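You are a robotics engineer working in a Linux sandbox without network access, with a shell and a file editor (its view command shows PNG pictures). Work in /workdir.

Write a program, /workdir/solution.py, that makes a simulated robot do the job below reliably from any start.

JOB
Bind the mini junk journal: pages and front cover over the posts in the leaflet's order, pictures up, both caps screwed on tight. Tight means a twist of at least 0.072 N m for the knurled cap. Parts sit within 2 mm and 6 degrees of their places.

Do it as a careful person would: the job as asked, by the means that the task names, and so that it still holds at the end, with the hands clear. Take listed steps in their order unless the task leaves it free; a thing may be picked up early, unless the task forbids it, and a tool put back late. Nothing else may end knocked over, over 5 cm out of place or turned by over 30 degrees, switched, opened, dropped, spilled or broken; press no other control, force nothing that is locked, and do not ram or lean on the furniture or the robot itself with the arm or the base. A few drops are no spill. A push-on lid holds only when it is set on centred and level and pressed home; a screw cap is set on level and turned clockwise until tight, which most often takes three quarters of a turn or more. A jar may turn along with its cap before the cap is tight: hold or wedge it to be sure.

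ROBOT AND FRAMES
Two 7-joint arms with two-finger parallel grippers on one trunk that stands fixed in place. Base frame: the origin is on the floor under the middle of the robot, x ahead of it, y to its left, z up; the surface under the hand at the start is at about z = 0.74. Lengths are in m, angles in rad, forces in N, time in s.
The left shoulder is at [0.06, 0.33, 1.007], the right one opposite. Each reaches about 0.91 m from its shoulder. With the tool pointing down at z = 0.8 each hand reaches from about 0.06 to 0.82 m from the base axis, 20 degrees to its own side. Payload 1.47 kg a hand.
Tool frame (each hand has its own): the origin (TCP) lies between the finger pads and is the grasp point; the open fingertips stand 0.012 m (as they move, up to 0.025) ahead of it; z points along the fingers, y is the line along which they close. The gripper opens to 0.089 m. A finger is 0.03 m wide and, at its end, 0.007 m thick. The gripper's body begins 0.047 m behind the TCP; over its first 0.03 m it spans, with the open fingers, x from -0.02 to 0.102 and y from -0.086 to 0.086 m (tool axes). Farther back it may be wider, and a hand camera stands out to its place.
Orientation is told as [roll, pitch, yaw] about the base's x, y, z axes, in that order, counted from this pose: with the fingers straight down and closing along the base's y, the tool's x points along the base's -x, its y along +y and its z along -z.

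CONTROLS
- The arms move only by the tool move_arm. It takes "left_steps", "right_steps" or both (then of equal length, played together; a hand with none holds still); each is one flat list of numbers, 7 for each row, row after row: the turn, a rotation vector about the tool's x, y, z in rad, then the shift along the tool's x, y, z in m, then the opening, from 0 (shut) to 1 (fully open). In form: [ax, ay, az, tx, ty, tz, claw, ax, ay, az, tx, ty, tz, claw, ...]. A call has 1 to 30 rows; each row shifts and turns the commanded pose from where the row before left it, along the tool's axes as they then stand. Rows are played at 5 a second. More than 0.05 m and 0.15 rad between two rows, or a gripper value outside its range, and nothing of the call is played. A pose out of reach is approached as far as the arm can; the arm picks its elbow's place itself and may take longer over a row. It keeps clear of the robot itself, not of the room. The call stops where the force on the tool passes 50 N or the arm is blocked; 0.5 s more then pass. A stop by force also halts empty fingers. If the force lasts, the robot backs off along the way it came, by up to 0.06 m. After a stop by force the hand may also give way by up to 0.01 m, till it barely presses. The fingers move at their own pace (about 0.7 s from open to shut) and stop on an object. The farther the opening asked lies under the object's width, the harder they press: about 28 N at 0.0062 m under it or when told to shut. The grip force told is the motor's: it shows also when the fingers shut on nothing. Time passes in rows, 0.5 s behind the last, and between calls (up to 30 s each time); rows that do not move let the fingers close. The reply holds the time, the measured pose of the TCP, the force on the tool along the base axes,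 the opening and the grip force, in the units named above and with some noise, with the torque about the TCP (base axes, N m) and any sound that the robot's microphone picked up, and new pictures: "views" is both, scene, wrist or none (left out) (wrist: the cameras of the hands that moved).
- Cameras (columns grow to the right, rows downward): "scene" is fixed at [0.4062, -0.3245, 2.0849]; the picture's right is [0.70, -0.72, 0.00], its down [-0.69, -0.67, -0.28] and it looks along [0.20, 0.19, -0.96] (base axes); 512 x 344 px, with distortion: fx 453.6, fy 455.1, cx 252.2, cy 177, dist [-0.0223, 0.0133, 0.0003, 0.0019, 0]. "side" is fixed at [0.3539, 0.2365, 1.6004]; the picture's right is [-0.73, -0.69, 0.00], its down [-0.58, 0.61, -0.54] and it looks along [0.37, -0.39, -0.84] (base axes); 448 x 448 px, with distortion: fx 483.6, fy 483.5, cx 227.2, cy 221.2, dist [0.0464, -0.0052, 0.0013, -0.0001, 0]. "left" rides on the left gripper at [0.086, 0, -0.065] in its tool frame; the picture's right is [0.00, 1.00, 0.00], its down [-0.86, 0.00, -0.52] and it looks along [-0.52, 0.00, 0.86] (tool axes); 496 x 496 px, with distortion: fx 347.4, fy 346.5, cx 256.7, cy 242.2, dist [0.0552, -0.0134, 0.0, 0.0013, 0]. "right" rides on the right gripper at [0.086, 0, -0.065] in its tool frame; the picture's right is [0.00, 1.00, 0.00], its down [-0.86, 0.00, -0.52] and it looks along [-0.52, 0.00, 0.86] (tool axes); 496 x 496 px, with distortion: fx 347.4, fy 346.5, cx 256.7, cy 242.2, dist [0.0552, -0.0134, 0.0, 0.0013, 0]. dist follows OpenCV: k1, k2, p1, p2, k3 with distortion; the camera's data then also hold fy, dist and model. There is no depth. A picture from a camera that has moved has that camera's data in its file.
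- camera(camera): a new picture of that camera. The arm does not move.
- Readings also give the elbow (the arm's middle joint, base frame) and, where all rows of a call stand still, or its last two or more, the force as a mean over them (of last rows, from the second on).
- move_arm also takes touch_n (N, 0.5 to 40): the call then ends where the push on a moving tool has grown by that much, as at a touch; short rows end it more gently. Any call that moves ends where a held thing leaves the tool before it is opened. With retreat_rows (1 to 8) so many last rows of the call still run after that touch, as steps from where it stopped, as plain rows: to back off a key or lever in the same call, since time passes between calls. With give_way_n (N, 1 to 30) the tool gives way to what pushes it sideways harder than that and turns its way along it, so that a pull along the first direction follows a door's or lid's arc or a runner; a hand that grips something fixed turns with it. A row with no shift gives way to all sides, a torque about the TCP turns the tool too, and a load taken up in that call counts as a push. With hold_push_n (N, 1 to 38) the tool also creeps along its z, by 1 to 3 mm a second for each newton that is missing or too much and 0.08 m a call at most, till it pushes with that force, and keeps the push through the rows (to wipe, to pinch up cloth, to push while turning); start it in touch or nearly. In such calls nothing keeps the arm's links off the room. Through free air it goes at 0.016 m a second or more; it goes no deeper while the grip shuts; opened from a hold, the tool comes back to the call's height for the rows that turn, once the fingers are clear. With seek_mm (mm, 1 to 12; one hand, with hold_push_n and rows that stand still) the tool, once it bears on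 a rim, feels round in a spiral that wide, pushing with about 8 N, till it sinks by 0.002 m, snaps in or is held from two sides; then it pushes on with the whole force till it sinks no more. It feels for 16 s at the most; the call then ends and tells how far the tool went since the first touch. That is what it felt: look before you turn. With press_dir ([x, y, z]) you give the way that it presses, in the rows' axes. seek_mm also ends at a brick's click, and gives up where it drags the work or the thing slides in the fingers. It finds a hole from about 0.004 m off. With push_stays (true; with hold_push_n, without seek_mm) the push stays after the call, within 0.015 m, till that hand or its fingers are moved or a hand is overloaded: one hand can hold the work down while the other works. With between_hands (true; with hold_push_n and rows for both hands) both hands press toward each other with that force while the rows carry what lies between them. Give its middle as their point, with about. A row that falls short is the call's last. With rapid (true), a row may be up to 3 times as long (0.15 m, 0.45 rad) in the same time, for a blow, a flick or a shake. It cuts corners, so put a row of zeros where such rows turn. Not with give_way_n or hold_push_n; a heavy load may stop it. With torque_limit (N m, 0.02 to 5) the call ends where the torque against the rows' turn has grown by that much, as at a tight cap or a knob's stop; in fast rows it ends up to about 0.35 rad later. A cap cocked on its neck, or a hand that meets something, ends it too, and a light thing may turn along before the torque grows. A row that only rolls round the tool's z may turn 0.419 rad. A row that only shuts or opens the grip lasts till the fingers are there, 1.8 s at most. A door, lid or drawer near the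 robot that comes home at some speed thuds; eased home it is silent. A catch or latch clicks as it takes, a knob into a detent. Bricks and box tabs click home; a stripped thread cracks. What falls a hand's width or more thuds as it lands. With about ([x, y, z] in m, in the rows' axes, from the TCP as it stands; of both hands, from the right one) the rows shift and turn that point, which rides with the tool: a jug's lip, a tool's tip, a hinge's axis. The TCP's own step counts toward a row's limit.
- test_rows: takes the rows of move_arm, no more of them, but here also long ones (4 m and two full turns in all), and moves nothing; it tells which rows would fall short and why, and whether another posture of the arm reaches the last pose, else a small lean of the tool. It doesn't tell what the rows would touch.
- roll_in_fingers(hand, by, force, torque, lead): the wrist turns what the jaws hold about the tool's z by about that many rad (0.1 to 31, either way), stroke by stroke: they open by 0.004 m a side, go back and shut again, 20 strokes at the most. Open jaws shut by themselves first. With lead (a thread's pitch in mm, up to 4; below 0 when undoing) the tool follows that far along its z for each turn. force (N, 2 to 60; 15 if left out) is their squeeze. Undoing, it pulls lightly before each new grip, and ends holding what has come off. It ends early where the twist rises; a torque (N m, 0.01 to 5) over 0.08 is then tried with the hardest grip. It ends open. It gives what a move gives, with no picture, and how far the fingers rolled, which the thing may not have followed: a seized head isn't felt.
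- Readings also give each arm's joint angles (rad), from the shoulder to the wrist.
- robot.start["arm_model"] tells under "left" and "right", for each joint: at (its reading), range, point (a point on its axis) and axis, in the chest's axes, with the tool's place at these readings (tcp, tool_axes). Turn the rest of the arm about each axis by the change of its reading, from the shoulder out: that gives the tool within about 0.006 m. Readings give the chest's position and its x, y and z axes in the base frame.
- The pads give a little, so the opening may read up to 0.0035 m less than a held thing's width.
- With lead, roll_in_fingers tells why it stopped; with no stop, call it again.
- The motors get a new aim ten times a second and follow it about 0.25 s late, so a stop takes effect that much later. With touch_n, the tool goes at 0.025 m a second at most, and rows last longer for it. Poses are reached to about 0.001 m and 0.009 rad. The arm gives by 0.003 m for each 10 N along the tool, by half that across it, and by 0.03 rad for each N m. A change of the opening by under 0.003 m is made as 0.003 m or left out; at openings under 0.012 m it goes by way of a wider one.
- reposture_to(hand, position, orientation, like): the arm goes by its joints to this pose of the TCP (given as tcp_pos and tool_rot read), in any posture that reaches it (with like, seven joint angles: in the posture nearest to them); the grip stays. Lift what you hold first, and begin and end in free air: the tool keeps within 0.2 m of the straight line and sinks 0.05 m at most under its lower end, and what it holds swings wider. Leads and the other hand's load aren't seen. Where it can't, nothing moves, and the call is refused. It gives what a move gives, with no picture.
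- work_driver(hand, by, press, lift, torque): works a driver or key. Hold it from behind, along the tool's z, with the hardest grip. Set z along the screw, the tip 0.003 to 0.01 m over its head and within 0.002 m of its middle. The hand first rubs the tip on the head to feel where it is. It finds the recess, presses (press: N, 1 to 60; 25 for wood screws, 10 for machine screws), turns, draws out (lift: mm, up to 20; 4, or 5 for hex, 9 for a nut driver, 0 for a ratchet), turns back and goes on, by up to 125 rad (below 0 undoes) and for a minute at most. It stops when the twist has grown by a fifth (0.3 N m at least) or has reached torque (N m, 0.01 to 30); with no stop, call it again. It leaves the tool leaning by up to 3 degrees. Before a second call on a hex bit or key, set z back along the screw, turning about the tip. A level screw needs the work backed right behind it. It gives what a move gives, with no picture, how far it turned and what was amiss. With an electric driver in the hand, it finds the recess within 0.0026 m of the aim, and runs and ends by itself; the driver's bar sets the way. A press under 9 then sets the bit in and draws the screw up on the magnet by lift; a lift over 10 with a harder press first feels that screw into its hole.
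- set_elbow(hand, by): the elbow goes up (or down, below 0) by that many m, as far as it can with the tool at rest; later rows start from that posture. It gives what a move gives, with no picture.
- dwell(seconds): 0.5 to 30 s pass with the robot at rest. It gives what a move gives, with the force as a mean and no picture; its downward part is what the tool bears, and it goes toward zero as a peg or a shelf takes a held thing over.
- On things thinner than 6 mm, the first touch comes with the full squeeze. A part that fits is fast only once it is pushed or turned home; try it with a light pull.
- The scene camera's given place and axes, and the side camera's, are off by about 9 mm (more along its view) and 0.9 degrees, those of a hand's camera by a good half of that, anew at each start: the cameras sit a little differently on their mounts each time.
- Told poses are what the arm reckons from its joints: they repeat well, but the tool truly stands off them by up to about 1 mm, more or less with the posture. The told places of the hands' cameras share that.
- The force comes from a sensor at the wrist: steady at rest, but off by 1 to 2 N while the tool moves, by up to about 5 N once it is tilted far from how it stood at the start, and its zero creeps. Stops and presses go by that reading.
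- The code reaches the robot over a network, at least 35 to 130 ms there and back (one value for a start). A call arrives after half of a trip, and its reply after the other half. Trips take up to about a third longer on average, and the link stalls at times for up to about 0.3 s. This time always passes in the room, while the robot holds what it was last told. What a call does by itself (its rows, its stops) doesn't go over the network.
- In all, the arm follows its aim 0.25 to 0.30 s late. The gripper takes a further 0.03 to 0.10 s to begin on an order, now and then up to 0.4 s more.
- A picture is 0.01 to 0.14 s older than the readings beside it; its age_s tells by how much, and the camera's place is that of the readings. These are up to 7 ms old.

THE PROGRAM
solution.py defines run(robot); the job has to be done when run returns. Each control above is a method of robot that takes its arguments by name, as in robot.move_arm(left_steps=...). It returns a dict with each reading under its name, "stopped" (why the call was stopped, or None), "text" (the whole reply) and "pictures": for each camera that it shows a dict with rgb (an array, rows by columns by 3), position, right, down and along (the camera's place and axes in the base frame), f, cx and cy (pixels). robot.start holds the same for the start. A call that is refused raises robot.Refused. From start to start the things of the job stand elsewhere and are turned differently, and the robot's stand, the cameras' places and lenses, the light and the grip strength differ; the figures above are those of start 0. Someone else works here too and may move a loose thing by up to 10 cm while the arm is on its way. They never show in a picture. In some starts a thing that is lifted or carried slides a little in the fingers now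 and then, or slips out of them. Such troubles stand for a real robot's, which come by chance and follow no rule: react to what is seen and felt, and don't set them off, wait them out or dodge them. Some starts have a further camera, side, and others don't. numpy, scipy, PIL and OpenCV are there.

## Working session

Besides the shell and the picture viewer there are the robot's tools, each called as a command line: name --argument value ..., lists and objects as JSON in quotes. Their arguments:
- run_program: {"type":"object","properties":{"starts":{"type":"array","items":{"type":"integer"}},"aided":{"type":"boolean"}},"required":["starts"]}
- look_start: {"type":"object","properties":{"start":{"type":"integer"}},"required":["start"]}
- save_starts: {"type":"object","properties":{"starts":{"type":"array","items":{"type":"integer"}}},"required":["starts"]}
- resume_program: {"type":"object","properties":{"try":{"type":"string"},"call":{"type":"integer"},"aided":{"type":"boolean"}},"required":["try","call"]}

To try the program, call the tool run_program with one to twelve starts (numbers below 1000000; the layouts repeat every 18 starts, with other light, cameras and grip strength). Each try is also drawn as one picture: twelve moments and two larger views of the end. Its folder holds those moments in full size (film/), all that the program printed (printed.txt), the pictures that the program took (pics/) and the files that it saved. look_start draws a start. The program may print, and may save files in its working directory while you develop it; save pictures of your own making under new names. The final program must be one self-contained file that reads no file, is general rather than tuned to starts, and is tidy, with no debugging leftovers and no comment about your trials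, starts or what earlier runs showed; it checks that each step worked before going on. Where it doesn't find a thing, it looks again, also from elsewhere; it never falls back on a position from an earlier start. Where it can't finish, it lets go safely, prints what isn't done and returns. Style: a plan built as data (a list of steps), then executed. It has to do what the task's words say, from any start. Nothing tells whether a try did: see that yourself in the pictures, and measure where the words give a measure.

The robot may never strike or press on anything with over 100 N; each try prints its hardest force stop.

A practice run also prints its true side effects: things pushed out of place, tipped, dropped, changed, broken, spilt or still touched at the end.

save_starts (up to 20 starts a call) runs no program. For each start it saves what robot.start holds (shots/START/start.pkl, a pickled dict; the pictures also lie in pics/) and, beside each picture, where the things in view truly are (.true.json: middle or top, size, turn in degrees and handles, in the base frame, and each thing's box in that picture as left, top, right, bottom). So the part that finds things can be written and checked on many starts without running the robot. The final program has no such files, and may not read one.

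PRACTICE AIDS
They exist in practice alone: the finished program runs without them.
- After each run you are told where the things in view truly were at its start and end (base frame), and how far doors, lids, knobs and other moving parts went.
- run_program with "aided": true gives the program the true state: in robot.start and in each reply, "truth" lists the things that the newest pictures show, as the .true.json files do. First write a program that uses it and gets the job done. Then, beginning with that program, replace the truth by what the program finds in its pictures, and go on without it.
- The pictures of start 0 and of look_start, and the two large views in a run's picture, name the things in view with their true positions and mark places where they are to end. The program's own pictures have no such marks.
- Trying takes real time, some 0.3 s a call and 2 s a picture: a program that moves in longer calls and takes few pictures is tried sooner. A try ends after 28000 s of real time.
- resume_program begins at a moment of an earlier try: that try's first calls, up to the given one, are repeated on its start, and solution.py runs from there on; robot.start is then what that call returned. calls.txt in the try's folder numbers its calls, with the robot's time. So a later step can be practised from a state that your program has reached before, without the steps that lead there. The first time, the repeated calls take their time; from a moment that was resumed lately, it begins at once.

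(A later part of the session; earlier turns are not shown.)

```bash
cd /workdir && cat src/a_head.py src/b_vision.py
```

```text
"""Binds the mini junk journal.

The hands survey the table, calibrate their cameras on a page and read the leaflet.  From
that a plan (a list of steps) is built, and then carried out with a check after every step.
Lengths are in m, angles in rad, poses are 4 x 4 matrices in the base frame.
"""
from dataclasses import dataclass
from itertools import combinations, product

import cv2
import numpy as np
from scipy.ndimage import gaussian_filter1d, maximum_filter
from scipy.optimize import least_squares
from scipy.spatial.transform import Rotation

# ---------------------------------------------------------------- the kit and the robot

TABLE_Z = 0.74
BOARD_HEIGHT, RISER_HEIGHT = 0.007, 0.018               # of the drying boards
HOLES = np.array([[-0.019, 0.03], [-0.019, -0.03]])     # also the posts, in a sheet's frame
HOLE_RADIUS = 0.0028
BAND_EDGE = -0.011                                      # the back cover's spine band ends here
LABEL = (0.008, 0.002)                                  # the middle of the front cover's label
POST_TIPS = np.c_[HOLES, [0.021, 0.021]]                # in the back cover's frame
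POST_PROFILE = [(0.0024, -0.006), (0.0024, -0.0007), (0.0017, 0.0)]     # radius, height over tip
POST_WIDTH = 0.0048
CAP_WIDTH = 0.0128                                      # and as high; its frame lies in its middle
THREAD_TRAVEL, THREAD_TURN = 0.0027, 24.0               # from setting a cap on to its seat
CAP_PROFILE = [(0.0058, -0.0064), (0.0064, -0.0058), (0.0064, 0.0042), (0.0056, 0.0054), (0.002, 0.006)]

# log(red / green) and log(blue / green), with the table top as white
COLOURS = {"blue": (-0.32, 0.35), "green": (-0.44, -0.41), "purple": (0.30, 0.47),
           "pink": (0.46, 0.15), "yellow": (0.15, -0.89), "brown": (0.32, -0.32),
           "maroon": (0.60, 0.04), "brass": (0.24, -0.95)}
PAGE_COLOURS = ("blue", "green", "pink", "purple", "yellow")

FULL_OPENING = 0.0888
FULL_STRETCH = 0.646
DEFLECTION = 0.008          # how far a gripped thing may pull the tool off its aim
TRAVEL_Z = TABLE_Z + 0.11
FINGER_HALF_WIDTH = 0.015
CAMERA_PLACE = np.array([0.086, 0.0, -0.065])
CAMERA_TILT = 0.544
HAND_CORNERS = np.array([(0.115, 0.05, -0.05), (0.115, -0.05, -0.05), (0.115, 0.05, -0.1), (0.115, -0.05, -0.1),
                         (0.02, 0.086, -0.047), (0.02, -0.086, -0.047), (0.015, 0.0, 0.02)])
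TOOL_DOWN = np.diag([-1.0, 1.0, -1.0])
UP = np.array([0.0, 0.0, 1.0])

# ---------------------------------------------------------------- the way of working

ATTEMPTS = 16
LEANS = (0.3, 0.45, 0.6, 0.75)
LEVEL = 0.07                # the most tilt of a sheet that lies flat
GRIP_DEPTH = 0.007          # how far the fingers reach below a sheet that lies on risers
CAP_GRIP_HEIGHT = 0.0017    # how far they stay above what a cap stands on
CARRY_LIFT = 0.032
SHEET_OPENING = 0.074
SIDE_PLAY = 0.011           # how much wider than a thing the fingers open
TIPPING_LEAN = 1.0          # a fallen cap is taken from above, and set down at this lean
TIPPING_HOLD = (0.0, 0.009)                             # lean, and how far the pads stand off the cap
CAP_HOLDS = [(lean, 0.0) for lean in (0.0, *LEANS, 0.88, 1.0)] + [TIPPING_HOLD, (0.0, 0.012), (0.0, -0.012)]
STROKE = 2.0
DRAWING_TORQUE = 0.11       # N m; a cap is drawn up with this twist ...
PROOF_TORQUE = 0.082        # ... and must then stand this one (tight is 0.072)
WORK_AREA = np.array([(x, y, 0) for x in np.linspace(-0.046, 0.046, 9) for y in np.linspace(-0.056, 0.056, 11)])
COVER_AREA = WORK_AREA * (0.61, 0.86, 1)
TIPPING_AREA = np.array([(x, y, 0.0) if x > -0.05 else (x, 2 * y, 0.026)        # under the leaning hand
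                         for x in np.linspace(-0.2, 0.025, 19) for y in np.linspace(-0.025, 0.025, 7)])
THREADING_OFFSETS = 0.0007 * np.array([(0, 0), (0, 0), (0, 1), (0, -1), (1, 0), (-1, 0)])

# turn from the arm's bearing, lean, distance, and offset of the point that is looked at
CALIBRATION_VIEWS = [(0, 0.4, 0.25, (0, 0)), (0, 0.4, 0.15, (0, 0)), (0, 0.4, 0.17, (-0.04, 0.04)),
                     (0, 0.4, 0.17, (-0.04, -0.04)), (0.8, 0.3, 0.16, (0, 0)), (-0.8, 0.3, 0.16, (0, 0)),
                     (0, 0.15, 0.16, (0, 0)), (0, 0.8, 0.17, (0, 0))]
OVERHEAD_VIEWS = [(0.2, 0), (0.4, 0), (0.6, 0), (0.8, 0), (0.8, 0.3), (0.9, 0.5)]       # lean and slant


class Trouble(Exception):
    """A step did not work out; it may be tried again."""


@dataclass
class Sheet:
    """A page or a cover.  Its frame lies in the middle of its top face, with y along the
    spine and the holes toward -x."""
    name: str
    colour: str
    width: float
    length: float
    thickness: float
    pose: np.ndarray = None
    home: np.ndarray = None         # where it lay at first

    @property
    def level_pose(self):
        """The pose without its tilt, at the height of the lower long edge."""
        low = self.pose[2, 3] - abs(self.pose[2, 0]) * self.width / 2
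        return flat_pose(*self.pose[:2, 3], low, np.arctan2(-self.pose[0, 1], self.pose[1, 1]))

    @property
    def span(self):
        """The width as seen from above."""
        return self.width * np.hypot(*self.pose[:2, 0])

    def overlaps(self, pose):
        """Whether it lies over a part of a sheet at this pose."""
        return self.pose is not None and self.distance(apply(pose, COVER_AREA)).min() < -0.002

    def distance(self, points):
        """How far the points are from the sheet, seen from above."""
        local = np.abs(apply(np.linalg.inv(self.pose), points))
        return np.maximum(local[..., 0] - self.width / 2, local[..., 1] - self.length / 2)


@dataclass(eq=False)
class Cap:
    """A loose cap.  One that lies has its head toward its frame's x."""
    pose: np.ndarray
    attitude: str = "upright"       # or "lying", "upside down", "askew"

    @property
    def place(self):
        return self.pose[:3, 3]

    def distance(self, points):
        return np.linalg.norm((points - self.place)[..., :2], axis=-1) - CAP_WIDTH / 2


# ---------------------------------------------------------------- geometry

def frame(rotation=np.eye(3), position=(0.0, 0.0, 0.0)):
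    pose = np.eye(4)
    pose[:3, :3], pose[:3, 3] = rotation, position
    return pose


def turn(vector):
    return cv2.Rodrigues(np.asarray(vector, float))[0]


def turn_vector(rotation):
    return Rotation.from_matrix(rotation).as_rotvec()


def nudge(six):
    return frame(turn(six[3:]), six[:3])


def offset_of(pose):
    """The shift and the turn of a pose as six numbers; `nudge` does the reverse."""
    return np.r_[pose[:3, 3], turn_vector(pose[:3, :3])]


def flat_pose(x, y, z, yaw):
    return frame(turn(UP * yaw), (x, y, z))


def shifted(pose, offset):
    return frame(pose[:3, :3], pose[:3, 3] + offset)


def apply(pose, points):
    return np.asarray(points) @ pose[:3, :3].T + pose[:3, 3]


def yaw_of(pose):
    return np.arctan2(pose[1, 0], pose[0, 0])


def tilt_of(pose):
    return np.arccos(np.clip(pose[2, 2], -1.0, 1.0))


def wrap(angle):
    return (angle + np.pi) % (2 * np.pi) - np.pi


def direction(heading):
    return np.array([np.cos(heading), np.sin(heading), 0.0])


def gap(a, b):
    """Horizontal distance of two points."""
    return float(np.hypot(a[0] - b[0], a[1] - b[1]))


def ring(count):
    angles = np.linspace(0, 2 * np.pi, count, endpoint=False)
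    return np.c_[np.cos(angles), np.sin(angles), np.zeros(count)]


# ---------------------------------------------------------------- pictures

class View:
    """A picture of a hand camera.  `mount` corrects the camera's told place, `cast` its colours."""

    def __init__(self, picture, mount, cast):
        self.rgb = np.asarray(picture["rgb"], np.float32)
        u, _, v = np.linalg.svd(np.array([picture[k] for k in ("right", "down", "along")]).T)
        self.told = frame(u @ v, picture["position"])
        self.mount = mount
        self.focal = np.array([picture["f"], picture.get("fy", picture["f"])])
        self.centre = np.array([picture["cx"], picture["cy"]])
        self.lens = np.array(picture.get("dist", np.zeros(5)), float)
        white = self._white(cast)
        balanced = (cv2.GaussianBlur(self.rgb, (0, 0), 0.9) + 1) / white
        self.yellowness = (self.rgb / white @ (0, 2, -2)).astype(np.float32)
        logs = np.log(balanced)
        self.chroma = np.dstack([logs[..., 0] - logs[..., 1], logs[..., 2] - logs[..., 1]])
        self.saturation = np.linalg.norm(self.chroma, axis=2)
        self.brightness = balanced.max(axis=2)
        self.clear = self._not_fingers()

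    def _white(self, cast):
        tint, level = tints_and_levels(self.rgb)
        grey = (np.abs(tint - cast).max(axis=1) < 0.12) & (level > 0.5 * np.percentile(level, 95))
        if grey.sum() < 100:
            return np.exp(cast) * np.percentile(level, 95)
        return np.exp(np.median(tint[grey], axis=0)) * np.percentile(level[grey], 75)

    def _not_fingers(self):
        dark = ((self.brightness < 0.33) & (self.saturation < 0.25)) | (self.brightness < 0.13)
        dark = cv2.morphologyEx(dark.astype(np.uint8), cv2.MORPH_OPEN, np.ones((5, 5)))
        _, labels = cv2.connectedComponents(dark)
        fingers = np.isin(labels, labels[-1][labels[-1] > 0]).astype(np.uint8)
        clear = 1 - cv2.dilate(fingers, np.ones((9, 9)))
        clear[:3], clear[-3:], clear[:, :3], clear[:, -3:] = 0, 0, 0, 0
        return clear.astype(np.float32)

    @property
    def pose(self):
        return self.told @ self.mount

    @property
    def eye(self):
        return self.pose[:3, 3]

    def project(self, points, mount=None):
        pose = self.pose if mount is None else self.told @ mount
        local = (points - pose[:3, 3]) @ pose[:3, :3]
        depth = np.maximum(local[..., 2], 1e-3)
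        x, y = np.clip(local[..., 0] / depth, -1.5, 1.5), np.clip(local[..., 1] / depth, -1.5, 1.5)
        k1, k2, p1, p2, k3 = self.lens
        r = x * x + y * y
        gain = 1 + r * (k1 + r * (k2 + r * k3))
        bent = np.stack([x * gain + 2 * p1 * x * y + p2 * (r + 2 * x * x),
                         y * gain + 2 * p2 * x * y + p1 * (r + 2 * y * y)], axis=-1)
        return bent * self.focal + self.centre

    def ray(self, pixel):
        bent = ((np.asarray(pixel, float) - self.centre) / self.focal).reshape(1, 1, 2)
        ray = self.pose[:3, :3] @ np.r_[cv2.undistortPoints(bent, np.eye(3), self.lens).ravel(), 1]
        return ray / np.linalg.norm(ray)

    def likeness(self, colour):
        """How much each pixel looks like the colour, 0 to 1."""
        if colour == "table":
            return ramp(self.saturation, 0.2, 0.12) * ramp(self.brightness, 0.35, 0.45)
        a, b = COLOURS[colour]
        off = np.abs(wrap(np.arctan2(self.chroma[..., 1], self.chroma[..., 0]) - np.arctan2(b, a)))
        slack = {"brown": 0.14, "maroon": 0.2, "pink": 0.22, "yellow": 0.2, "brass": 0.25}
        slack = slack.get(colour, 0.35)
        like = ramp(off, 1.4 * slack, 0.6 * slack)
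        like *= ramp(self.saturation / np.hypot(a, b), 0.35, 0.55)
        if colour == "brown":
            like *= ramp(self.brightness, 0.85, 0.7)
        return like.astype(np.float32)

    def on_level(self, point, height):
        """The point at this height that is seen in the same place."""
        return point + (self.eye - point) * (height - point[2]) / (self.eye[2] - point[2])

    def sample(self, image, points):
        return lookup(image, self.project(points))


def tints_and_levels(rgb):
    pixels = np.asarray(rgb, np.float32)[::4, ::4].reshape(-1, 3) + 1
    return np.log(pixels) - np.log(pixels).mean(axis=1, keepdims=True), pixels.mean(axis=1)


def colour_cast(picture):
    """The tint of the table top, from a picture that mostly shows it."""
    tint, level = tints_and_levels(picture["rgb"])
    return np.median(tint[level > np.percentile(level, 60)], axis=0)


def ramp(values, zero, one):
    return np.clip((values - zero) / (one - zero), 0.0, 1.0)


def lookup(image, pixels, how=cv2.INTER_LINEAR):
    grid = pixels.astype(np.float32)
    if grid.ndim == 2:
        return cv2.remap(image, grid[None], None, how)[0]
    return cv2.remap(image, grid, None, how)


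def plane_grid(centre, radius, step):
    """A level square of points; rows run along x and columns along y."""
    span = np.arange(-round(radius / step), round(radius / step) + 1) * step
    x, y = np.meshgrid(span, span, indexing="ij")
    return np.dstack([x + centre[0], y + centre[1], np.full_like(x, centre[2])])


# ---------------------------------------------------------------- finding things roughly

def search_sheet(view, sheet, centre, radius, allowed=None):
    """Best match of the sheet's coloured rectangle on the level of `centre`: (score, pose)."""
    step = 0.002
    grid = plane_grid(centre, radius + 0.06, step)
    clear = view.sample(view.clear, grid)
    own = view.sample(view.likeness(sheet.colour), grid) * clear
    band = view.sample(view.likeness("maroon"), grid) * clear * (sheet.colour == "brown")
    pale = view.sample(ramp(view.saturation, 0.34, 0.24), grid) * clear
    inside = np.hypot(*(grid[..., :2] - centre[:2]).transpose(2, 0, 1)) <= radius
    if allowed is not None:
        inside &= allowed(grid)
    inside &= cv2.blur(own, (21, 21)) > 0.15
    if not inside.any():
        return 0.0, None
    rows, cols = np.nonzero(inside)
    window = np.s_[max(rows.min() - 33, 0):rows.max() + 34, max(cols.min() - 33, 0):cols.max() + 34]
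    grid, clear, own, band, pale, inside = (a[window] for a in (grid, clear, own, band, pale, inside))

    def share(image, mask):
        kernel = mask.astype(np.float32) / mask.sum()
        seen = cv2.filter2D(clear, -1, kernel, borderType=cv2.BORDER_CONSTANT)
        return cv2.filter2D(image, -1, kernel, borderType=cv2.BORDER_CONSTANT) / np.maximum(seen, 0.7)

    patch = plane_grid((0, 0, 0), 0.066, step)
    best = (0.0, None)
    for yaw in np.arange(0, 2 * np.pi if sheet.colour == "brown" else np.pi, np.pi / 30):
        x, y, _ = (patch @ turn(UP * yaw)).transpose(2, 0, 1)
        out = np.maximum(np.abs(x) - sheet.width / 2, np.abs(y) - sheet.length / 2)
        if sheet.name == "back cover":
            score = (0.6 * share(own, (out < 0) & (x > BAND_EDGE)) - 0.3
                     + 0.7 * share(band, (out < 0) & (x < BAND_EDGE)))
        else:
            score = share(own - band, out < 0)
        if sheet.name == "front cover":
            off_label = np.maximum(np.abs(x - LABEL[0]) - 0.015, np.abs(y - LABEL[1]) - 0.005)
            beside = share(own, (off_label > 0.002) & (out < 0) & (np.abs(y) < 0.016))
            score += 0.4 * np.minimum(share(pale, off_label < -0.001), beside) - 0.15
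        score = (score - 0.7 * share(own + band, (out > 0.001) & (out < 0.009))) * inside
        index = np.unravel_index(np.argmax(score), score.shape)
        if score[index] > best[0]:
            best = (float(score[index]), flat_pose(*grid[index], yaw))
    return best


def search_caps(view, centre, radius):
    """Places on the level of `centre` where a brass thing of a cap's size is seen."""
< truncated lines 354-413 >
...rn points, tangents, normals


def joined(*edge_sets):
    return tuple(np.vstack(parts) for parts in zip(*edge_sets))


@dataclass
class Edges:
    """Model points (in a thing's frame) matched with edges of one picture."""
    view: View
    points: np.ndarray
    pixels: np.ndarray
    normals: np.ndarray
    found: np.ndarray
    visible: np.ndarray

    def misses(self, pose, mount=None):
        pixels = self.view.project(apply(pose, self.points), mount)
        return np.sum((pixels - self.pixels) * self.normals, axis=1)

    def support(self, pose, within=0.8, halo=0.0):
        """The share of the visible outline that lies on an edge, or `halo` pixels inside one."""
        hits = self.found & (np.abs(self.misses(pose) + halo) < within)
        return hits.sum() / max(self.visible.sum(), len(hits) / 2)


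def match_edges(view, model, pose, reach, mask=None):
    """Looks across the outline for the strongest edge within `reach` pixels; with `mask`,
    for the place where that mask ends."""
    points, tangents, outward = model(apply(np.linalg.inv(pose), view.eye))
    pixels = view.project(apply(pose, points))
    along = view.project(apply(pose, points + 1e-4 * tangents)) - pixels
    along /= np.maximum(np.linalg.norm(along, axis=1, keepdims=True), 1e-9)
    normals = along[:, ::-1] * (1, -1)
    away = view.project(apply(pose, points + 1e-4 * outward)) - pixels
    normals *= np.where(np.sum(normals * away, axis=1) < 0, -1, 1)[:, None]
    steps = np.arange(-reach - 2, reach + 2.01, 0.5)
    lines = pixels[:, None] + steps[None, :, None] * normals[:, None]
    image = view.rgb if mask is None else mask
    profiles = sum(lookup(image, lines + k * along[:, None], cv2.INTER_CUBIC) for k in (-1, 0, 1)) / 3
    if mask is None:
        strength = np.linalg.norm(gaussian_filter1d(profiles, 1.5, axis=1, order=1), axis=2)
    else:
        strength = -100 * gaussian_filter1d(profiles, 3, axis=1, order=1)
    peak = 4 + np.argmax(strength[:, 4:-4], axis=1)
    before, top, after = (strength[np.arange(len(peak)), peak + k] for k in (-1, 0, 1))
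    offset = steps[peak] + np.clip(0.25 * (before - after) / np.minimum(before - 2 * top + after, -1e-6), -1, 1)
    edge = pixels + offset[:, None] * normals
    visible = lookup(view.clear, pixels) > 0.9
    found = visible & (top >= np.maximum(before, after)) & (top > (1.0 if mask is None else 3.0))
    return Edges(view, points, edge, normals, found & (lookup(view.clear, edge) > 0.9), visible)


def solve_pose(edges, pose, prior, slack, scale):
    """The pose that fits the edges best, held to `prior` as loosely as `slack` (six values)."""
    slack = np.asarray(slack)
    x = offset_of(np.linalg.inv(prior) @ pose)
    for _ in range(6):
        misses = edges.misses(prior @ nudge(x))
        slopes = np.array([edges.misses(prior @ nudge(x + d)) - misses for d in np.eye(6) * 1e-6]).T / 1e-6
        weights = edges.found / (1 + (misses / scale) ** 2) / scale ** 2
        matrix = slopes.T @ (slopes * weights[:, None]) + np.diag(slack ** -2.0)
        x -= np.linalg.solve(matrix, slopes.T @ (weights * misses) + x / slack ** 2)
    return prior @ nudge(x)


def fit(view, model, pose, slack, reaches, mask=None):
    """Fits a model from coarse to fine: (pose, edges)."""
    prior = pose
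    for reach in reaches:
        edges = match_edges(view, model, pose, reach, mask)
        pose = solve_pose(edges, pose, prior, slack, max(0.35 if mask is None else 1.0, reach / 5))
    return pose, edges


LYING = (0.02, 0.02, 0.02, 0.002, 0.002, 0.2)       # level, at any height
ON_LEVEL = (0.02, 0.02, 1e-5, 1e-4, 1e-4, 0.2)      # level, at a known height
SLIDING = (0.002, 0.002, 1e-5, 1e-4, 1e-4, 1e-4)    # only shifted a little on its level
LOOSE = (0.02, 0.02, 0.02, 0.15, 0.15, 0.2)         # may also be tilted


def sheet_model(sheet):
    def model(eye):
        outline = sheet_edges(sheet, eye)
        return outline if sheet.name == "back cover" else joined(outline, hole_edges())
    return model


def sheet_mask(view, sheet):
    mask = view.likeness(sheet.colour)
    return np.maximum(mask, view.likeness("maroon")) if sheet.name == "back cover" else mask


def corner_shows(view, sheet, pose):
    """Whether the spine, and the end that has no tab, are seen where the pose has them."""
    mask = sheet_mask(view, sheet)
    spine = np.linspace((-sheet.width / 2, -0.04, 0), (-sheet.width / 2, 0.04, 0), 20)
    end = np.linspace((-0.023, sheet.length / 2, 0), (-0.013, sheet.length / 2, 0), 10)
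    return all(np.mean(view.sample(mask, apply(pose, points - outward))
                       - view.sample(mask, apply(pose, points + outward))) > 0.55
               for points, outward in ((spine, (-0.004, 0, 0)), (end, (0, 0.004, 0))))


def hole_contrast(view, pose):
    """How plainly the holes (or posts) show at their places."""
    contrast = 0.0
    for hole in np.c_[HOLES, [0, 0]]:
        inner, outer = (np.log(view.sample(view.rgb, apply(pose, hole + r * ring(16))) + 10)
                        for r in (0.0018, 0.0045))
        contrast += np.linalg.norm(inner - np.median(outer, axis=0), axis=1).mean()
        contrast -= np.linalg.norm(outer - np.median(outer, axis=0), axis=1).mean()
    return contrast


def lace_share(view, sheet):
    """How much of the sheet's top face is pale, as the lace on its picture side is."""
    points = plane_grid((0, 0, 0), 1.0, 0.025) * (0.016, 0.042, 0) + (0.008, 0, 0)
    saturation = view.sample(view.saturation, apply(sheet.pose, points))
    return np.mean(saturation < 0.6 * np.median(saturation))


def fit_sheet(view, sheet, pose, slack, either_way=True):
    """Refines a rough pose of a sheet by its outline and holes: (pose, edges)."""
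    pose, _ = fit(view, lambda eye: sheet_edges(sheet, eye), pose, slack, (20, 12, 6, 4),
                  sheet_mask(view, sheet))
    pose, _ = fit(view, lambda eye: sheet_edges(sheet, eye), pose, slack, (3, 2))
    other_way = pose @ flat_pose(0, 0, 0, np.pi)
    if either_way and sheet.colour in PAGE_COLOURS and hole_contrast(view, other_way) > hole_contrast(view, pose):
        pose = other_way
    return fit(view, sheet_model(sheet), pose, slack, (2, 1.5))


def post_tips(journal):
    """The tips of the posts, for the pose of the back cover."""
    return apply(journal, POST_TIPS)


def posts_model(posts):
    return lambda eye: joined(*(round_edges(POST_PROFILE, POST_TIPS[post], eye, False) for post in posts))


def cap_model(attitude="upright"):
    rotation = turn((0, {"upright": 0, "lying": np.pi / 2, "upside down": np.pi}[attitude], 0))
    return lambda eye: tuple(part @ rotation.T for part in round_edges(CAP_PROFILE, np.zeros(3), eye @ rotation))


def fit_cap(view, cap):
    """Refines the pose of a cap on its level.  Returns the share of its outline that is found."""
    slack = (*ON_LEVEL[:5], 0.2 if cap.attitude == "lying" else 1e-4)
    cap.pose, edges = fit(view, cap_model(cap.attitude), cap.pose, slack, (6, 3, 2, 2), view.yellowness)
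    return edges.support(cap.pose, halo=np.clip(-np.median(edges.misses(cap.pose)), 0.0, 1.2))


def knurl_heading(view, place):
    """The direction of the ridges on top of a cap that lies."""
    patch = np.log(view.sample(view.rgb, plane_grid(place + UP * 0.0055, 0.003, 0.0002)).sum(axis=2) + 30)
    along_x, along_y = np.gradient(patch)
    return np.angle(np.sum((along_x + 1j * along_y) ** 2)) / 2 + np.pi / 2


def recognise_cap(view, middle):
    """Tells from above whether the cap stands or lies."""
    heading = knurl_heading(view, middle)
    guesses = [Cap(flat_pose(*middle, heading))]
    guesses += [Cap(flat_pose(*middle, heading + swing), "lying") for swing in (0, np.pi)]
    scores = [fit_cap(view, guess) + 0.08 * (guess.attitude == "upright") for guess in guesses]
    note("recognise", scores, guesses[np.argmax(scores)].pose)  # dev
    if max(scores) < 0.5:
        return Cap(flat_pose(*middle, heading), "askew")
    return tell_ends_apart(view, guesses[np.argmax(scores)])


def tell_ends_apart(view, cap):
    """Corrects which end of the cap is its head, by whether the end in view shows the dark bore."""
    eye, lying = apply(np.linalg.inv(cap.pose), view.eye), cap.attitude == "lying"
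    end = cap.pose @ frame(turn((0, np.sign(eye[0]) * np.pi / 2 * lying, 0)))
    middles = plane_grid(UP * 0.006, 0.002 if lying else 0.001, 0.0005).reshape(-1, 1, 3)
    inner, outer = (view.sample(view.rgb, apply(end, middles + radius * ring(16))).sum(axis=2)
                    for radius in (0.0015, 0.0043))
    bore = np.percentile(np.log((outer + 10) / (inner + 10)), 25, axis=1).max() > 0.3
    if not lying:
        cap.attitude = "upside down" if bore else "upright"
    elif abs(eye[0]) > 0.35 * eye[2] and bore == (eye[0] > 0):
        cap.pose = cap.pose @ flat_pose(0, 0, 0, np.pi)
    return cap


def fit_small(view, model, pose, span, slack):
    """Fits a small model from the likeliest places within `span` of the pose: (pose, support)."""
    edges = match_edges(view, model, pose, 1)
    offsets = plane_grid((0, 0, 0), span, 0.0002)
    pixels = view.project(apply(pose, edges.points) + offsets.reshape(-1, 1, 3))
    logs = np.log(view.rgb + 20)
    contrast = np.linalg.norm(lookup(logs, pixels + edges.normals) - lookup(logs, pixels - edges.normals), axis=2)
    score = np.sqrt(contrast).mean(axis=1).reshape(offsets.shape[:2])
    peaks = score == maximum_filter(score, 5)
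    starts = [np.zeros(3), *offsets[peaks][np.argsort(-score[peaks])[:3]]]
    fits = [fit(view, model, shifted(pose, start), slack, (2, 1.5, 1.5)) for start in starts]
    fitted, edges = max(fits, key=lambda f: f[1].support(f[0]) - 0.3 * gap(f[0][:3, 3], pose[:3, 3]) / span)
    return fitted, edges.support(fitted)


def solve_mount(matches, pose, mount):
    """The camera's mount, and the pose of a sheet on a known level, that explain all views."""
    def unpack(x):
        return pose @ flat_pose(x[6], x[7], 0, x[8]), mount @ nudge(x[:6])

    def misses(x):
        return np.concatenate([m.misses(*unpack(x))[m.found] for m in matches] + [x[:6] / 0.02])
    return unpack(least_squares(misses, np.zeros(9), loss="soft_l1", f_scale=0.3, x_scale=1e-3).x)


# ---------------------------------------------------------------- the leaflet and the table

def colour_spots(view, colour):
    """Patches of full colour in a picture, as (ray, solid angle)."""
    full = view.saturation > 0.7 * np.hypot(*COLOURS[colour])
    mask = ((view.likeness(colour) * view.clear > 0.5) & full).astype(np.uint8)
    mask = cv2.morphologyEx(mask, cv2.MORPH_CLOSE, np.ones((3, 3)))
    _, _, stats, middles = cv2.connectedComponentsWithStats(mask)
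    spots = []
    for area, middle in zip(stats[1:, cv2.CC_STAT_AREA], middles[1:]):
        if area > 60:
            ray = view.ray(middle)
            spots.append((ray, area * (ray @ view.pose[:3, 2]) ** 3 / view.focal.prod()))
    return spots


def printed_pages(first, second, colour):
    """Where both views see a patch of the colour that stands above the table: (area, place)."""
    for (ray_a, size_a), (ray_b, size_b) in product(colour_spots(first, colour), colour_spots(second, colour)):
        a, b = np.linalg.lstsq(np.c_[ray_a, -ray_b], second.eye - first.eye, rcond=None)[0]
        on_a, on_b = first.eye + a * ray_a, second.eye + b * ray_b
        small, large = sorted((size_a * a * a, size_b * b * b))
        if (np.linalg.norm(on_a - on_b) < 0.008 and 0.25 < a < 0.9 and on_a[2] > TABLE_Z + 0.04
                and max(0.0005, large / 2) < small < 0.004):
            yield small, (on_a + on_b) / 2


@dataclass
class Leaflet:
    order: list
    middle: np.ndarray
    normal: np.ndarray

    def room(self, points):
        """How far the points are in front of the leaflet."""
        offset = points - self.middle
        return np.where(np.linalg.norm(offset[..., :2], axis=-1) < 0.3, offset @ self.normal, 1.0)


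def read_leaflet(first, second):
    """Each cell of the leaflet shows the page to add large and in full colour."""
    places = {}
    for colour in PAGE_COLOURS:
        prints = list(printed_pages(first, second, colour))
        if not prints:
            return None
        places[colour] = max(prints, key=lambda found: found[0])[1]
    points = np.array(list(places.values()))
    middle = points.mean(axis=0)
    normal = np.linalg.svd(points - middle)[2][2]
    normal *= np.sign(normal @ (first.eye - middle))
    if np.abs((points - middle) @ normal).max() > 0.008 or np.linalg.norm(points - middle, axis=1).max() > 0.25:
        return None
    top, rightward = points[:, 2].max(), np.cross(UP, normal)
    order = sorted(places, key=lambda colour: (places[colour][2] < top - 0.04, places[colour] @ rightward))
    return Leaflet(order, middle, normal)


class Table:
    """A map of the table top, made from pictures that look down on it."""
    STEP = 0.003

    def __init__(self, views, leaflet=None):
        self.grid = plane_grid((0.7, -0.1, TABLE_Z + 0.008), 0.6, self.STEP)
        bare = np.any([view.sample(view.likeness("table") * view.clear, self.grid) > 0.5 for view in views], axis=0)
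        _, labels, stats, _ = cv2.connectedComponentsWithStats(
            cv2.morphologyEx(bare.astype(np.uint8), cv2.MORPH_OPEN, np.ones((15, 15))))
        if len(stats) < 2:
            raise Trouble("the table is not in sight")
        areas = stats[1:, cv2.CC_STAT_AREA]
        expanses = np.isin(labels, 1 + np.flatnonzero(areas > areas.max() / 4)).astype(np.uint8)
        top = cv2.fillConvexPoly(np.zeros_like(expanses), cv2.convexHull(cv2.findNonZero(expanses)), 1)
        self.inland = self._distances(top)
        self.top = (top > 0) & (leaflet is None or leaflet.room(self.grid) > 0)
        specks = cv2.morphologyEx((~bare).astype(np.uint8), cv2.MORPH_OPEN, np.ones((3, 3)))
        self.free = self.top & (specks == 0)
        self.distance = self._distances(self.free) - self._distances(~self.free)

    def _distances(self, mask):
        return cv2.distanceTransform(mask.astype(np.uint8), cv2.DIST_L2, 5) * self.STEP

    def _cells(self, points):
        cells = np.rint((points[..., :2] - self.grid[0, 0, :2]) / self.STEP).astype(int)
        return tuple(np.moveaxis(np.clip(cells, 0, len(self.grid) - 1), -1, 0))

    def covers(self, points):
        return self.top[self._cells(points)] & (self.from_edge(points) > 0.008)

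    def room(self, points):
        """The distance to the nearest fixed thing, below 0 inside it."""
        return self.distance[self._cells(points)]

    def from_edge(self, points):
        return self.inland[self._cells(points)]

    def forget(self, thing, margin):
        """Takes a loose thing off the map."""
        taken = ~(self.free | (self.top & (thing.distance(self.grid) < margin)))
        self.free = cv2.morphologyEx(taken.astype(np.uint8), cv2.MORPH_OPEN, np.ones((3, 3))) == 0
        self.distance = self._distances(self.free) - self._distances(~self.free)
```

run_program --starts '[300,301,302,303,304,305,306,307,308,309,310,311]'

```text
start 300: the program ran to its end; ended at 904 s after 448 calls; force stops 0; side effects: none; picture: runs/037_start300/film.png
truly, at the start (base frame, m): back cover middle [0.653, -0.075, 0.752], turned 81.0 degrees; blue journal page middle [0.623, -0.368, 0.759], turned -66.0 degrees; yellow journal page middle [0.685, 0.042, 0.759], turned -64.0 degrees; green journal page middle [0.661, -0.455, 0.759], turned -66.0 degrees; pink journal page middle [0.6, 0.213, 0.759], turned -64.0 degrees; purple journal page middle [0.585, -0.281, 0.759], turned -66.0 degrees; front cover middle [0.646, 0.129, 0.759], turned -64.0 degrees; knurled cap middle [0.747, -0.074, 0.747], turned -123.0 degrees; knurled cap middle [0.758, -0.231, 0.747], turned -56.0 degrees; drying board middle [0.646, 0.129, 0.749], turned -64.0 degrees; drying board middle [0.626, -0.366, 0.749], turned -66.0 degrees
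truly, at the end (base frame, m): back cover middle [0.68, -0.089, 0.752], turned 80.0 degrees; blue journal page middle [0.684, -0.09, 0.744], turned 81.0 degrees; yellow journal page middle [0.683, -0.09, 0.746], turned 81.0 degrees; green journal page middle [0.683, -0.09, 0.748], turned 81.0 degrees; pink journal page middle [0.683, -0.09, 0.75], turned 80.0 degrees; purple journal page middle [0.683, -0.09, 0.752], turned 81.0 degrees; front cover middle [0.68, -0.089, 0.754], turned 81.0 degrees; knurled cap middle [0.647, -0.103, 0.762], turned 65.0 degrees; knurled cap middle [0.706, -0.113, 0.762], turned -10.0 degrees; drying board middle [0.626, -0.366, 0.749], turned -66.0 degrees
The journal is bound.

start 301: the program ran to its end; ended at 980 s after 509 calls; force stops 0; side effects: none; picture: runs/037_start301/film.png
truly, at the start (base frame, m): back cover middle [0.749, -0.214, 0.752], turned 25.0 degrees; blue journal page middle [0.601, -0.393, 0.759], turned -92.0 degrees; yellow journal page middle [0.604, -0.038, 0.759], turned -113.0 degrees; green journal page middle [0.599, -0.488, 0.759], turned -92.0 degrees; pink journal page middle [0.68, 0.136, 0.759], turned -113.0 degrees; purple journal page middle [0.604, -0.298, 0.759], turned -92.0 degrees; front cover middle [0.645, 0.047, 0.759], turned -113.0 degrees; knurled cap middle [0.659, -0.184, 0.747], turned -177.0 degrees; knurled cap middle [0.73, -0.394, 0.747], turned -164.0 degrees; drying board middle [0.605, -0.393, 0.749], turned -92.0 degrees; drying board middle [0.645, 0.047, 0.749], turned -113.0 degrees
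truly, at the end (base frame, m): back cover middle [0.597, -0.173, 0.752], turned 89.0 degrees; blue journal page middle [0.601, -0.173, 0.744], turned 89.0 degrees; yellow journal page middle [0.601, -0.173, 0.746], turned 89.0 degrees; green journal page middle [0.601, -0.173, 0.748], turned 89.0 degrees; pink journal page middle [0.601, -0.173, 0.75], turned 90.0 degrees; purple journal page middle [0.601, -0.173, 0.752], turned 90.0 degrees; front cover middle [0.597, -0.173, 0.754], turned 90.0 degrees; knurled cap middle [0.567, -0.192, 0.762], turned 27.0 degrees; knurled cap middle [0.627, -0.193, 0.762], turned -134.0 degrees; drying board middle [0.605, -0.393, 0.749], turned -92.0 degrees
set the second cap on its post: the cap has shifted in the fingers
The journal is bound.

start 302: the program ran to its end; ended at 887 s after 448 calls; force stops 0; side effects: none; picture: runs/037_start302/film.png
truly, at the start (base frame, m): back cover middle [0.721, -0.06, 0.752], turned -97.0 degrees; blue journal page middle [0.617, -0.255, 0.759], turned -63.0 degrees; yellow journal page middle [0.551, 0.079, 0.759], turned -105.0 degrees; green journal page middle [0.66, -0.34, 0.759], turned -63.0 degrees; pink journal page middle [0.599, 0.263, 0.759], turned -105.0 degrees; purple journal page middle [0.575, -0.17, 0.759], turned -63.0 degrees; front cover middle [0.578, 0.17, 0.759], turned -105.0 degrees; knurled cap middle [0.761, 0.066, 0.747], turned -160.0 degrees; knurled cap middle [0.765, -0.254, 0.747], turned 9.0 degrees; drying board middle [0.578, 0.17, 0.749], turned -105.0 degrees; drying board middle [0.621, -0.253, 0.749], turned -63.0 degrees
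truly, at the end (base frame, m): back cover middle [0.665, -0.062, 0.752], turned 91.0 degrees; blue journal page middle [0.669, -0.062, 0.744], turned 91.0 degrees; yellow journal page middle [0.669, -0.062, 0.746], turned 91.0 degrees; green journal page middle [0.669, -0.062, 0.748], turned 91.0 degrees; pink journal page middle [0.669, -0.062, 0.75], turned 91.0 degrees; purple journal page middle [0.669, -0.062, 0.752], turned 91.0 degrees; front cover middle [0.665, -0.062, 0.754], turned 91.0 degrees; knurled cap middle [0.636, -0.082, 0.762], turned 21.0 degrees; knurled cap middle [0.696, -0.081, 0.762], turned 44.0 degrees; drying board middle [0.621, -0.253, 0.749], turned -63.0 degrees; drying board middle [0.578, 0.17, 0.749], turned -105.0 degrees
The journal is bound.

start 303: the program ran to its end; ended at 869 s after 446 calls; force stops 0; side effects: none; picture: runs/037_start303/film.png
truly, at the start (base frame, m): back cover middle [0.705, -0.191, 0.752], turned -113.0 degrees; blue journal page middle [0.639, -0.393, 0.759], turned -72.0 degrees; yellow journal page middle [0.666, -0.048, 0.759], turned -88.0 degrees; green journal page middle [0.667, -0.483, 0.759], turned -72.0 degrees; pink journal page middle [0.659, 0.142, 0.759], turned -88.0 degrees; purple journal page middle [0.61, -0.302, 0.759], turned -72.0 degrees; front cover middle [0.666, 0.047, 0.759], turned -88.0 degrees; knurled cap middle [0.787, -0.02, 0.747], turned -158.0 degrees; knurled cap middle [0.817, -0.247, 0.747], turned -115.0 degrees; drying board middle [0.642, -0.392, 0.749], turned -72.0 degrees; drying board middle [0.666, 0.047, 0.749], turned -88.0 degrees
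truly, at the end (base frame, m): back cover middle [0.607, -0.172, 0.752], turned 79.0 degrees; blue journal page middle [0.611, -0.173, 0.744], turned 79.0 degrees; yellow journal page middle [0.611, -0.173, 0.746], turned 79.0 degrees; green journal page middle [0.611, -0.173, 0.748], turned 79.0 degrees; pink journal page middle [0.611, -0.173, 0.75], turned 79.0 degrees; purple journal page middle [0.611, -0.173, 0.752], turned 79.0 degrees; front cover middle [0.607, -0.172, 0.754], turned 79.0 degrees; knurled cap middle [0.574, -0.185, 0.762], turned 22.0 degrees; knurled cap middle [0.633, -0.196, 0.762], turned -93.0 degrees; drying board middle [0.642, -0.392, 0.749], turned -72.0 degrees
The journal is bound.

start 304: the program ran to its end; ended at 933 s after 461 calls; force stops 0; side effects: none; picture: runs/037_start304/film.png
truly, at the start (base frame, m): back cover middle [0.697, -0.096, 0.752], turned -88.0 degrees; blue journal page middle [0.717, -0.304, 0.759], turned -91.0 degrees; yellow journal page middle [0.658, 0.058, 0.759], turned -76.0 degrees; green journal page middle [0.715, -0.399, 0.759], turned -91.0 degrees; pink journal page middle [0.613, 0.242, 0.759], turned -76.0 degrees; purple journal page middle [0.719, -0.209, 0.759], turned -91.0 degrees; front cover middle [0.639, 0.151, 0.759], turned -76.0 degrees; knurled cap middle [0.819, 0.052, 0.747], turned -157.0 degrees; knurled cap middle [0.806, -0.168, 0.747], turned -102.0 degrees; drying board middle [0.639, 0.151, 0.749], turned -76.0 degrees; drying board middle [0.721, -0.304, 0.749], turned -91.0 degrees
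truly, at the end (base frame, m): back cover middle [0.678, -0.088, 0.752], turned 78.0 degrees; blue journal page middle [0.682, -0.089, 0.744], turned 78.0 degrees; yellow journal page middle [0.682, -0.089, 0.746], turned 78.0 degrees; green journal page middle [0.682, -0.089, 0.748], turned 78.0 degrees; pink journal page middle [0.683, -0.089, 0.75], turned 78.0 degrees; purple journal page middle [0.682, -0.089, 0.752], turned 78.0 degrees; front cover middle [0.678, -0.088, 0.754], turned 79.0 degrees; knurled cap middle [0.704, -0.113, 0.762], turned -158.0 degrees; knurled cap middle [0.645, -0.101, 0.762], turned 87.0 degrees; drying board middle [0.721, -0.304, 0.749], turned -91.0 degrees; drying board middle [0.639, 0.151, 0.749], turned -76.0 degrees
The journal is bound.

start 305: the program ran to its end; ended at 896 s after 475 calls; force stops 0; side effects: none; picture: runs/037_start305/film.png
truly, at the start (base frame, m): back cover middle [0.729, -0.228, 0.752], turned -83.0 degrees; blue journal page middle [0.727, -0.466, 0.759], turned -100.0 degrees; yellow journal page middle [0.66, -0.066, 0.759], turned -94.0 degrees; green journal page middle [0.711, -0.559, 0.759], turned -100.0 degrees; pink journal page middle [0.674, 0.124, 0.759], turned -94.0 degrees; purple journal page middle [0.743, -0.372, 0.759], turned -100.0 degrees; front cover middle [0.67, 0.029, 0.759], turned -94.0 degrees; knurled cap middle [0.859, -0.071, 0.747], turned -176.0 degrees; knurled cap middle [0.827, -0.39, 0.747], turned 156.0 degrees; drying board middle [0.67, 0.029, 0.749], turned -94.0 degrees
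truly, at the end (base frame, m): back cover middle [0.644, -0.171, 0.752], turned 81.0 degrees; blue journal page middle [0.648, -0.172, 0.744], turned 81.0 degrees; yellow journal page middle [0.647, -0.172, 0.746], turned 81.0 degrees; green journal page middle [0.647, -0.172, 0.748], turned 81.0 degrees; pink journal page middle [0.648, -0.172, 0.75], turned 81.0 degrees; purple journal page middle [0.648, -0.172, 0.752], turned 81.0 degrees; front cover middle [0.644, -0.171, 0.754], turned 81.0 degrees; knurled cap middle [0.611, -0.185, 0.762], turned 12.0 degrees; knurled cap middle [0.67, -0.195, 0.762], turned -168.0 degrees; drying board middle [0.731, -0.466, 0.749], turned -100.0 degrees
The journal is bound.

start 306: the program ran to its end; ended at 886 s after 459 calls; force stops 0; side effects: none; picture: runs/037_start306/film.png
truly, at the start (base frame, m): back cover middle [0.683, -0.174, 0.752], turned -20.0 degrees; blue journal page middle [0.733, -0.403, 0.759], turned -97.0 degrees; yellow journal page middle [0.747, -0.015, 0.759], turned -62.0 degrees; green journal page middle [0.722, -0.498, 0.759], turned -97.0 degrees; pink journal page middle [0.658, 0.152, 0.759], turned -62.0 degrees; purple journal page middle [0.745, -0.309, 0.759], turned -97.0 degrees; front cover middle [0.706, 0.07, 0.759], turned -62.0 degrees; knurled cap middle [0.861, 0.005, 0.747], turned -170.0 degrees; knurled cap middle [0.754, -0.213, 0.747], turned -10.0 degrees
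truly, at the end (base frame, m): back cover middle [0.667, -0.135, 0.752], turned 89.0 degrees; blue journal page middle [0.671, -0.135, 0.744], turned 89.0 degrees; yellow journal page middle [0.671, -0.135, 0.746], turned 89.0 degrees; green journal page middle [0.671, -0.136, 0.748], turned 89.0 degrees; pink journal page middle [0.671, -0.135, 0.75], turned 89.0 degrees; purple journal page middle [0.671, -0.135, 0.752], turned 90.0 degrees; front cover middle [0.667, -0.135, 0.754], turned 90.0 degrees; knurled cap middle [0.697, -0.155, 0.762], turned -169.0 degrees; knurled cap middle [0.637, -0.154, 0.762], turned -138.0 degrees; drying board middle [0.737, -0.404, 0.749], turned -97.0 degrees
The journal is bound.

start 307: the program ran to its end; ended at 844 s after 444 calls; force stops 0; side effects: none; picture: runs/037_start307/film.png
truly, at the start (base frame, m): back cover middle [0.716, -0.111, 0.752], turned -108.0 degrees; blue journal page middle [0.679, -0.299, 0.759], turned -89.0 degrees; yellow journal page middle [0.651, -0.014, 0.759], turned -86.0 degrees; green journal page middle [0.68, -0.394, 0.759], turned -89.0 degrees; pink journal page middle [0.637, 0.175, 0.759], turned -86.0 degrees; purple journal page middle [0.678, -0.204, 0.759], turned -89.0 degrees; front cover middle [0.648, 0.081, 0.759], turned -86.0 degrees; knurled cap middle [0.73, 0.123, 0.747], turned -156.0 degrees; knurled cap middle [0.783, -0.175, 0.747], turned 176.0 degrees; drying board middle [0.648, 0.081, 0.749], turned -86.0 degrees
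truly, at the end (base frame, m): back cover middle [0.679, -0.111, 0.752], turned 89.0 degrees; blue journal page middle [0.682, -0.111, 0.744], turned 89.0 degrees; yellow journal page middle [0.682, -0.111, 0.746], turned 89.0 degrees; green journal page middle [0.682, -0.111, 0.748], turned 89.0 degrees; pink journal page middle [0.682, -0.111, 0.75], turned 89.0 degrees; purple journal page middle [0.682, -0.111, 0.752], turned 89.0 degrees; front cover middle [0.678, -0.111, 0.754], turned 89.0 degrees; knurled cap middle [0.708, -0.131, 0.762], turned -163.0 degrees; knurled cap middle [0.648, -0.129, 0.762], turned 18.0 degrees; drying board middle [0.683, -0.298, 0.749], turned -89.0 degrees
The journal is bound.

start 308: the program ran to its end; ended at 905 s after 478 calls; force stops 0; side effects: none; picture: runs/037_start308/film.png
truly, at the start (base frame, m): back cover middle [0.687, -0.065, 0.752], turned -111.0 degrees; blue journal page middle [0.634, -0.293, 0.759], turned -112.0 degrees; yellow journal page middle [0.551, -0.088, 0.759], turned -89.0 degrees; green journal page middle [0.599, -0.382, 0.759], turned -112.0 degrees; pink journal page middle [0.548, 0.102, 0.759], turned -89.0 degrees; purple journal page middle [0.669, -0.205, 0.759], turned -112.0 degrees; front cover middle [0.553, 0.007, 0.759], turned -89.0 degrees; knurled cap middle [0.678, 0.097, 0.747], turned -24.0 degrees; knurled cap middle [0.75, -0.224, 0.747], turned 81.0 degrees; drying board middle [0.553, 0.007, 0.749], turned -89.0 degrees; drying board middle [0.638, -0.295, 0.749], turned -112.0 degrees
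truly, at the end (base frame, m): back cover middle [0.68, -0.087, 0.752], turned 80.0 degrees; blue journal page middle [0.683, -0.087, 0.744], turned 80.0 degrees; yellow journal page middle [0.683, -0.087, 0.746], turned 80.0 degrees; green journal page middle [0.683, -0.087, 0.748], turned 80.0 degrees; pink journal page middle [0.683, -0.087, 0.75], turned 80.0 degrees; purple journal page middle [0.683, -0.087, 0.752], turned 80.0 degrees; front cover middle [0.68, -0.087, 0.754], turned 80.0 degrees; knurled cap middle [0.706, -0.111, 0.762], turned -26.0 degrees; knurled cap middle [0.647, -0.1, 0.762], turned -69.0 degrees; drying board middle [0.638, -0.295, 0.749], turned -112.0 degrees
The journal is bound.

start 309: the program ran to its end; ended at 848 s after 445 calls; force stops 0; side effects: none; picture: runs/037_start309/film.png
truly, at the start (base frame, m): back cover middle [0.721, -0.204, 0.752], turned -80.0 degrees; blue journal page middle [0.651, -0.433, 0.759], turned -106.0 degrees; yellow journal page middle [0.632, -0.107, 0.759], turned -69.0 degrees; green journal page middle [0.624, -0.524, 0.759], turned -106.0 degrees; pink journal page middle [0.563, 0.07, 0.759], turned -69.0 degrees; purple journal page middle [0.677, -0.341, 0.759], turned -106.0 degrees; front cover middle [0.601, -0.017, 0.759], turned -69.0 degrees; knurled cap middle [0.717, -0.074, 0.747], turned 175.0 degrees; knurled cap middle [0.807, -0.273, 0.747], turned 175.0 degrees; drying board middle [0.601, -0.017, 0.749], turned -69.0 degrees
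truly, at the end (base frame, m): back cover middle [0.595, -0.209, 0.752], turned 80.0 degrees; blue journal page middle [0.599, -0.209, 0.744], turned 81.0 degrees; yellow journal page middle [0.599, -0.209, 0.746], turned 80.0 degrees; green journal page middle [0.599, -0.21, 0.748], turned 80.0 degrees; pink journal page middle [0.598, -0.209, 0.75], turned 81.0 degrees; purple journal page middle [0.599, -0.209, 0.752], turned 81.0 degrees; front cover middle [0.595, -0.209, 0.754], turned 81.0 degrees; knurled cap middle [0.562, -0.222, 0.762], turned -7.0 degrees; knurled cap middle [0.622, -0.233, 0.762], turned -158.0 degrees; drying board middle [0.654, -0.434, 0.749], turned -106.0 degrees
The journal is bound.

start 310: the program ran to its end; ended at 874 s after 446 calls; force stops 0; side effects: none; picture: runs/037_start310/film.png
truly, at the start (base frame, m): back cover middle [0.728, -0.26, 0.752], turned -100.0 degrees; blue journal page middle [0.673, -0.46, 0.759], turned -86.0 degrees; yellow journal page middle [0.695, -0.156, 0.759], turned -67.0 degrees; green journal page middle [0.679, -0.555, 0.759], turned -86.0 degrees; pink journal page middle [0.621, 0.019, 0.759], turned -67.0 degrees; purple journal page middle [0.667, -0.365, 0.759], turned -86.0 degrees; front cover middle [0.662, -0.067, 0.759], turned -67.0 degrees; knurled cap middle [0.776, -0.058, 0.747], turned 171.0 degrees; knurled cap middle [0.794, -0.362, 0.747], turned 159.0 degrees; drying board middle [0.662, -0.067, 0.749], turned -67.0 degrees
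truly, at the end (base frame, m): back cover middle [0.596, -0.22, 0.752], turned 89.0 degrees; blue journal page middle [0.6, -0.219, 0.744], turned 89.0 degrees; yellow journal page middle [0.6, -0.22, 0.746], turned 89.0 degrees; green journal page middle [0.6, -0.22, 0.748], turned 89.0 degrees; pink journal page middle [0.6, -0.22, 0.75], turned 89.0 degrees; purple journal page middle [0.6, -0.22, 0.752], turned 89.0 degrees; front cover middle [0.596, -0.22, 0.754], turned 89.0 degrees; knurled cap middle [0.566, -0.238, 0.762], turned -6.0 degrees; knurled cap middle [0.626, -0.239, 0.762], turned -172.0 degrees; drying board middle [0.677, -0.459, 0.749], turned -86.0 degrees
The journal is bound.

start 311: the program ran to its end; ended at 956 s after 483 calls; force stops 0; side effects: none; picture: runs/037_start311/film.png
truly, at the start (base frame, m): back cover middle [0.742, -0.214, 0.752], turned -132.0 degrees; blue journal page middle [0.706, -0.475, 0.759], turned -74.0 degrees; yellow journal page middle [0.595, -0.22, 0.759], turned -91.0 degrees; green journal page middle [0.733, -0.567, 0.759], turned -74.0 degrees; pink journal page middle [0.597, -0.03, 0.759], turned -91.0 degrees; purple journal page middle [0.679, -0.384, 0.759], turned -74.0 degrees; front cover middle [0.6, -0.125, 0.759], turned -91.0 degrees; knurled cap middle [0.844, -0.136, 0.747], turned -8.0 degrees; knurled cap middle [0.808, -0.305, 0.747], turned 125.0 degrees; drying board middle [0.6, -0.125, 0.749], turned -91.0 degrees; drying board middle [0.709, -0.474, 0.749], turned -74.0 degrees
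truly, at the end (base frame, m): back cover middle [0.658, 0.081, 0.752], turned 91.0 degrees; blue journal page middle [0.661, 0.081, 0.744], turned 91.0 degrees; yellow journal page middle [0.662, 0.081, 0.746], turned 90.0 degrees; green journal page middle [0.662, 0.081, 0.748], turned 90.0 degrees; pink journal page middle [0.662, 0.081, 0.75], turned 90.0 degrees; purple journal page middle [0.662, 0.081, 0.752], turned 90.0 degrees; front cover middle [0.658, 0.081, 0.754], turned 90.0 degrees; knurled cap middle [0.628, 0.062, 0.762], turned -152.0 degrees; knurled cap middle [0.688, 0.062, 0.762], turned 161.0 degrees; drying board middle [0.709, -0.474, 0.749], turned -74.0 degrees; drying board middle [0.6, -0.125, 0.749], turned -91.0 degrees
The journal is bound.
```

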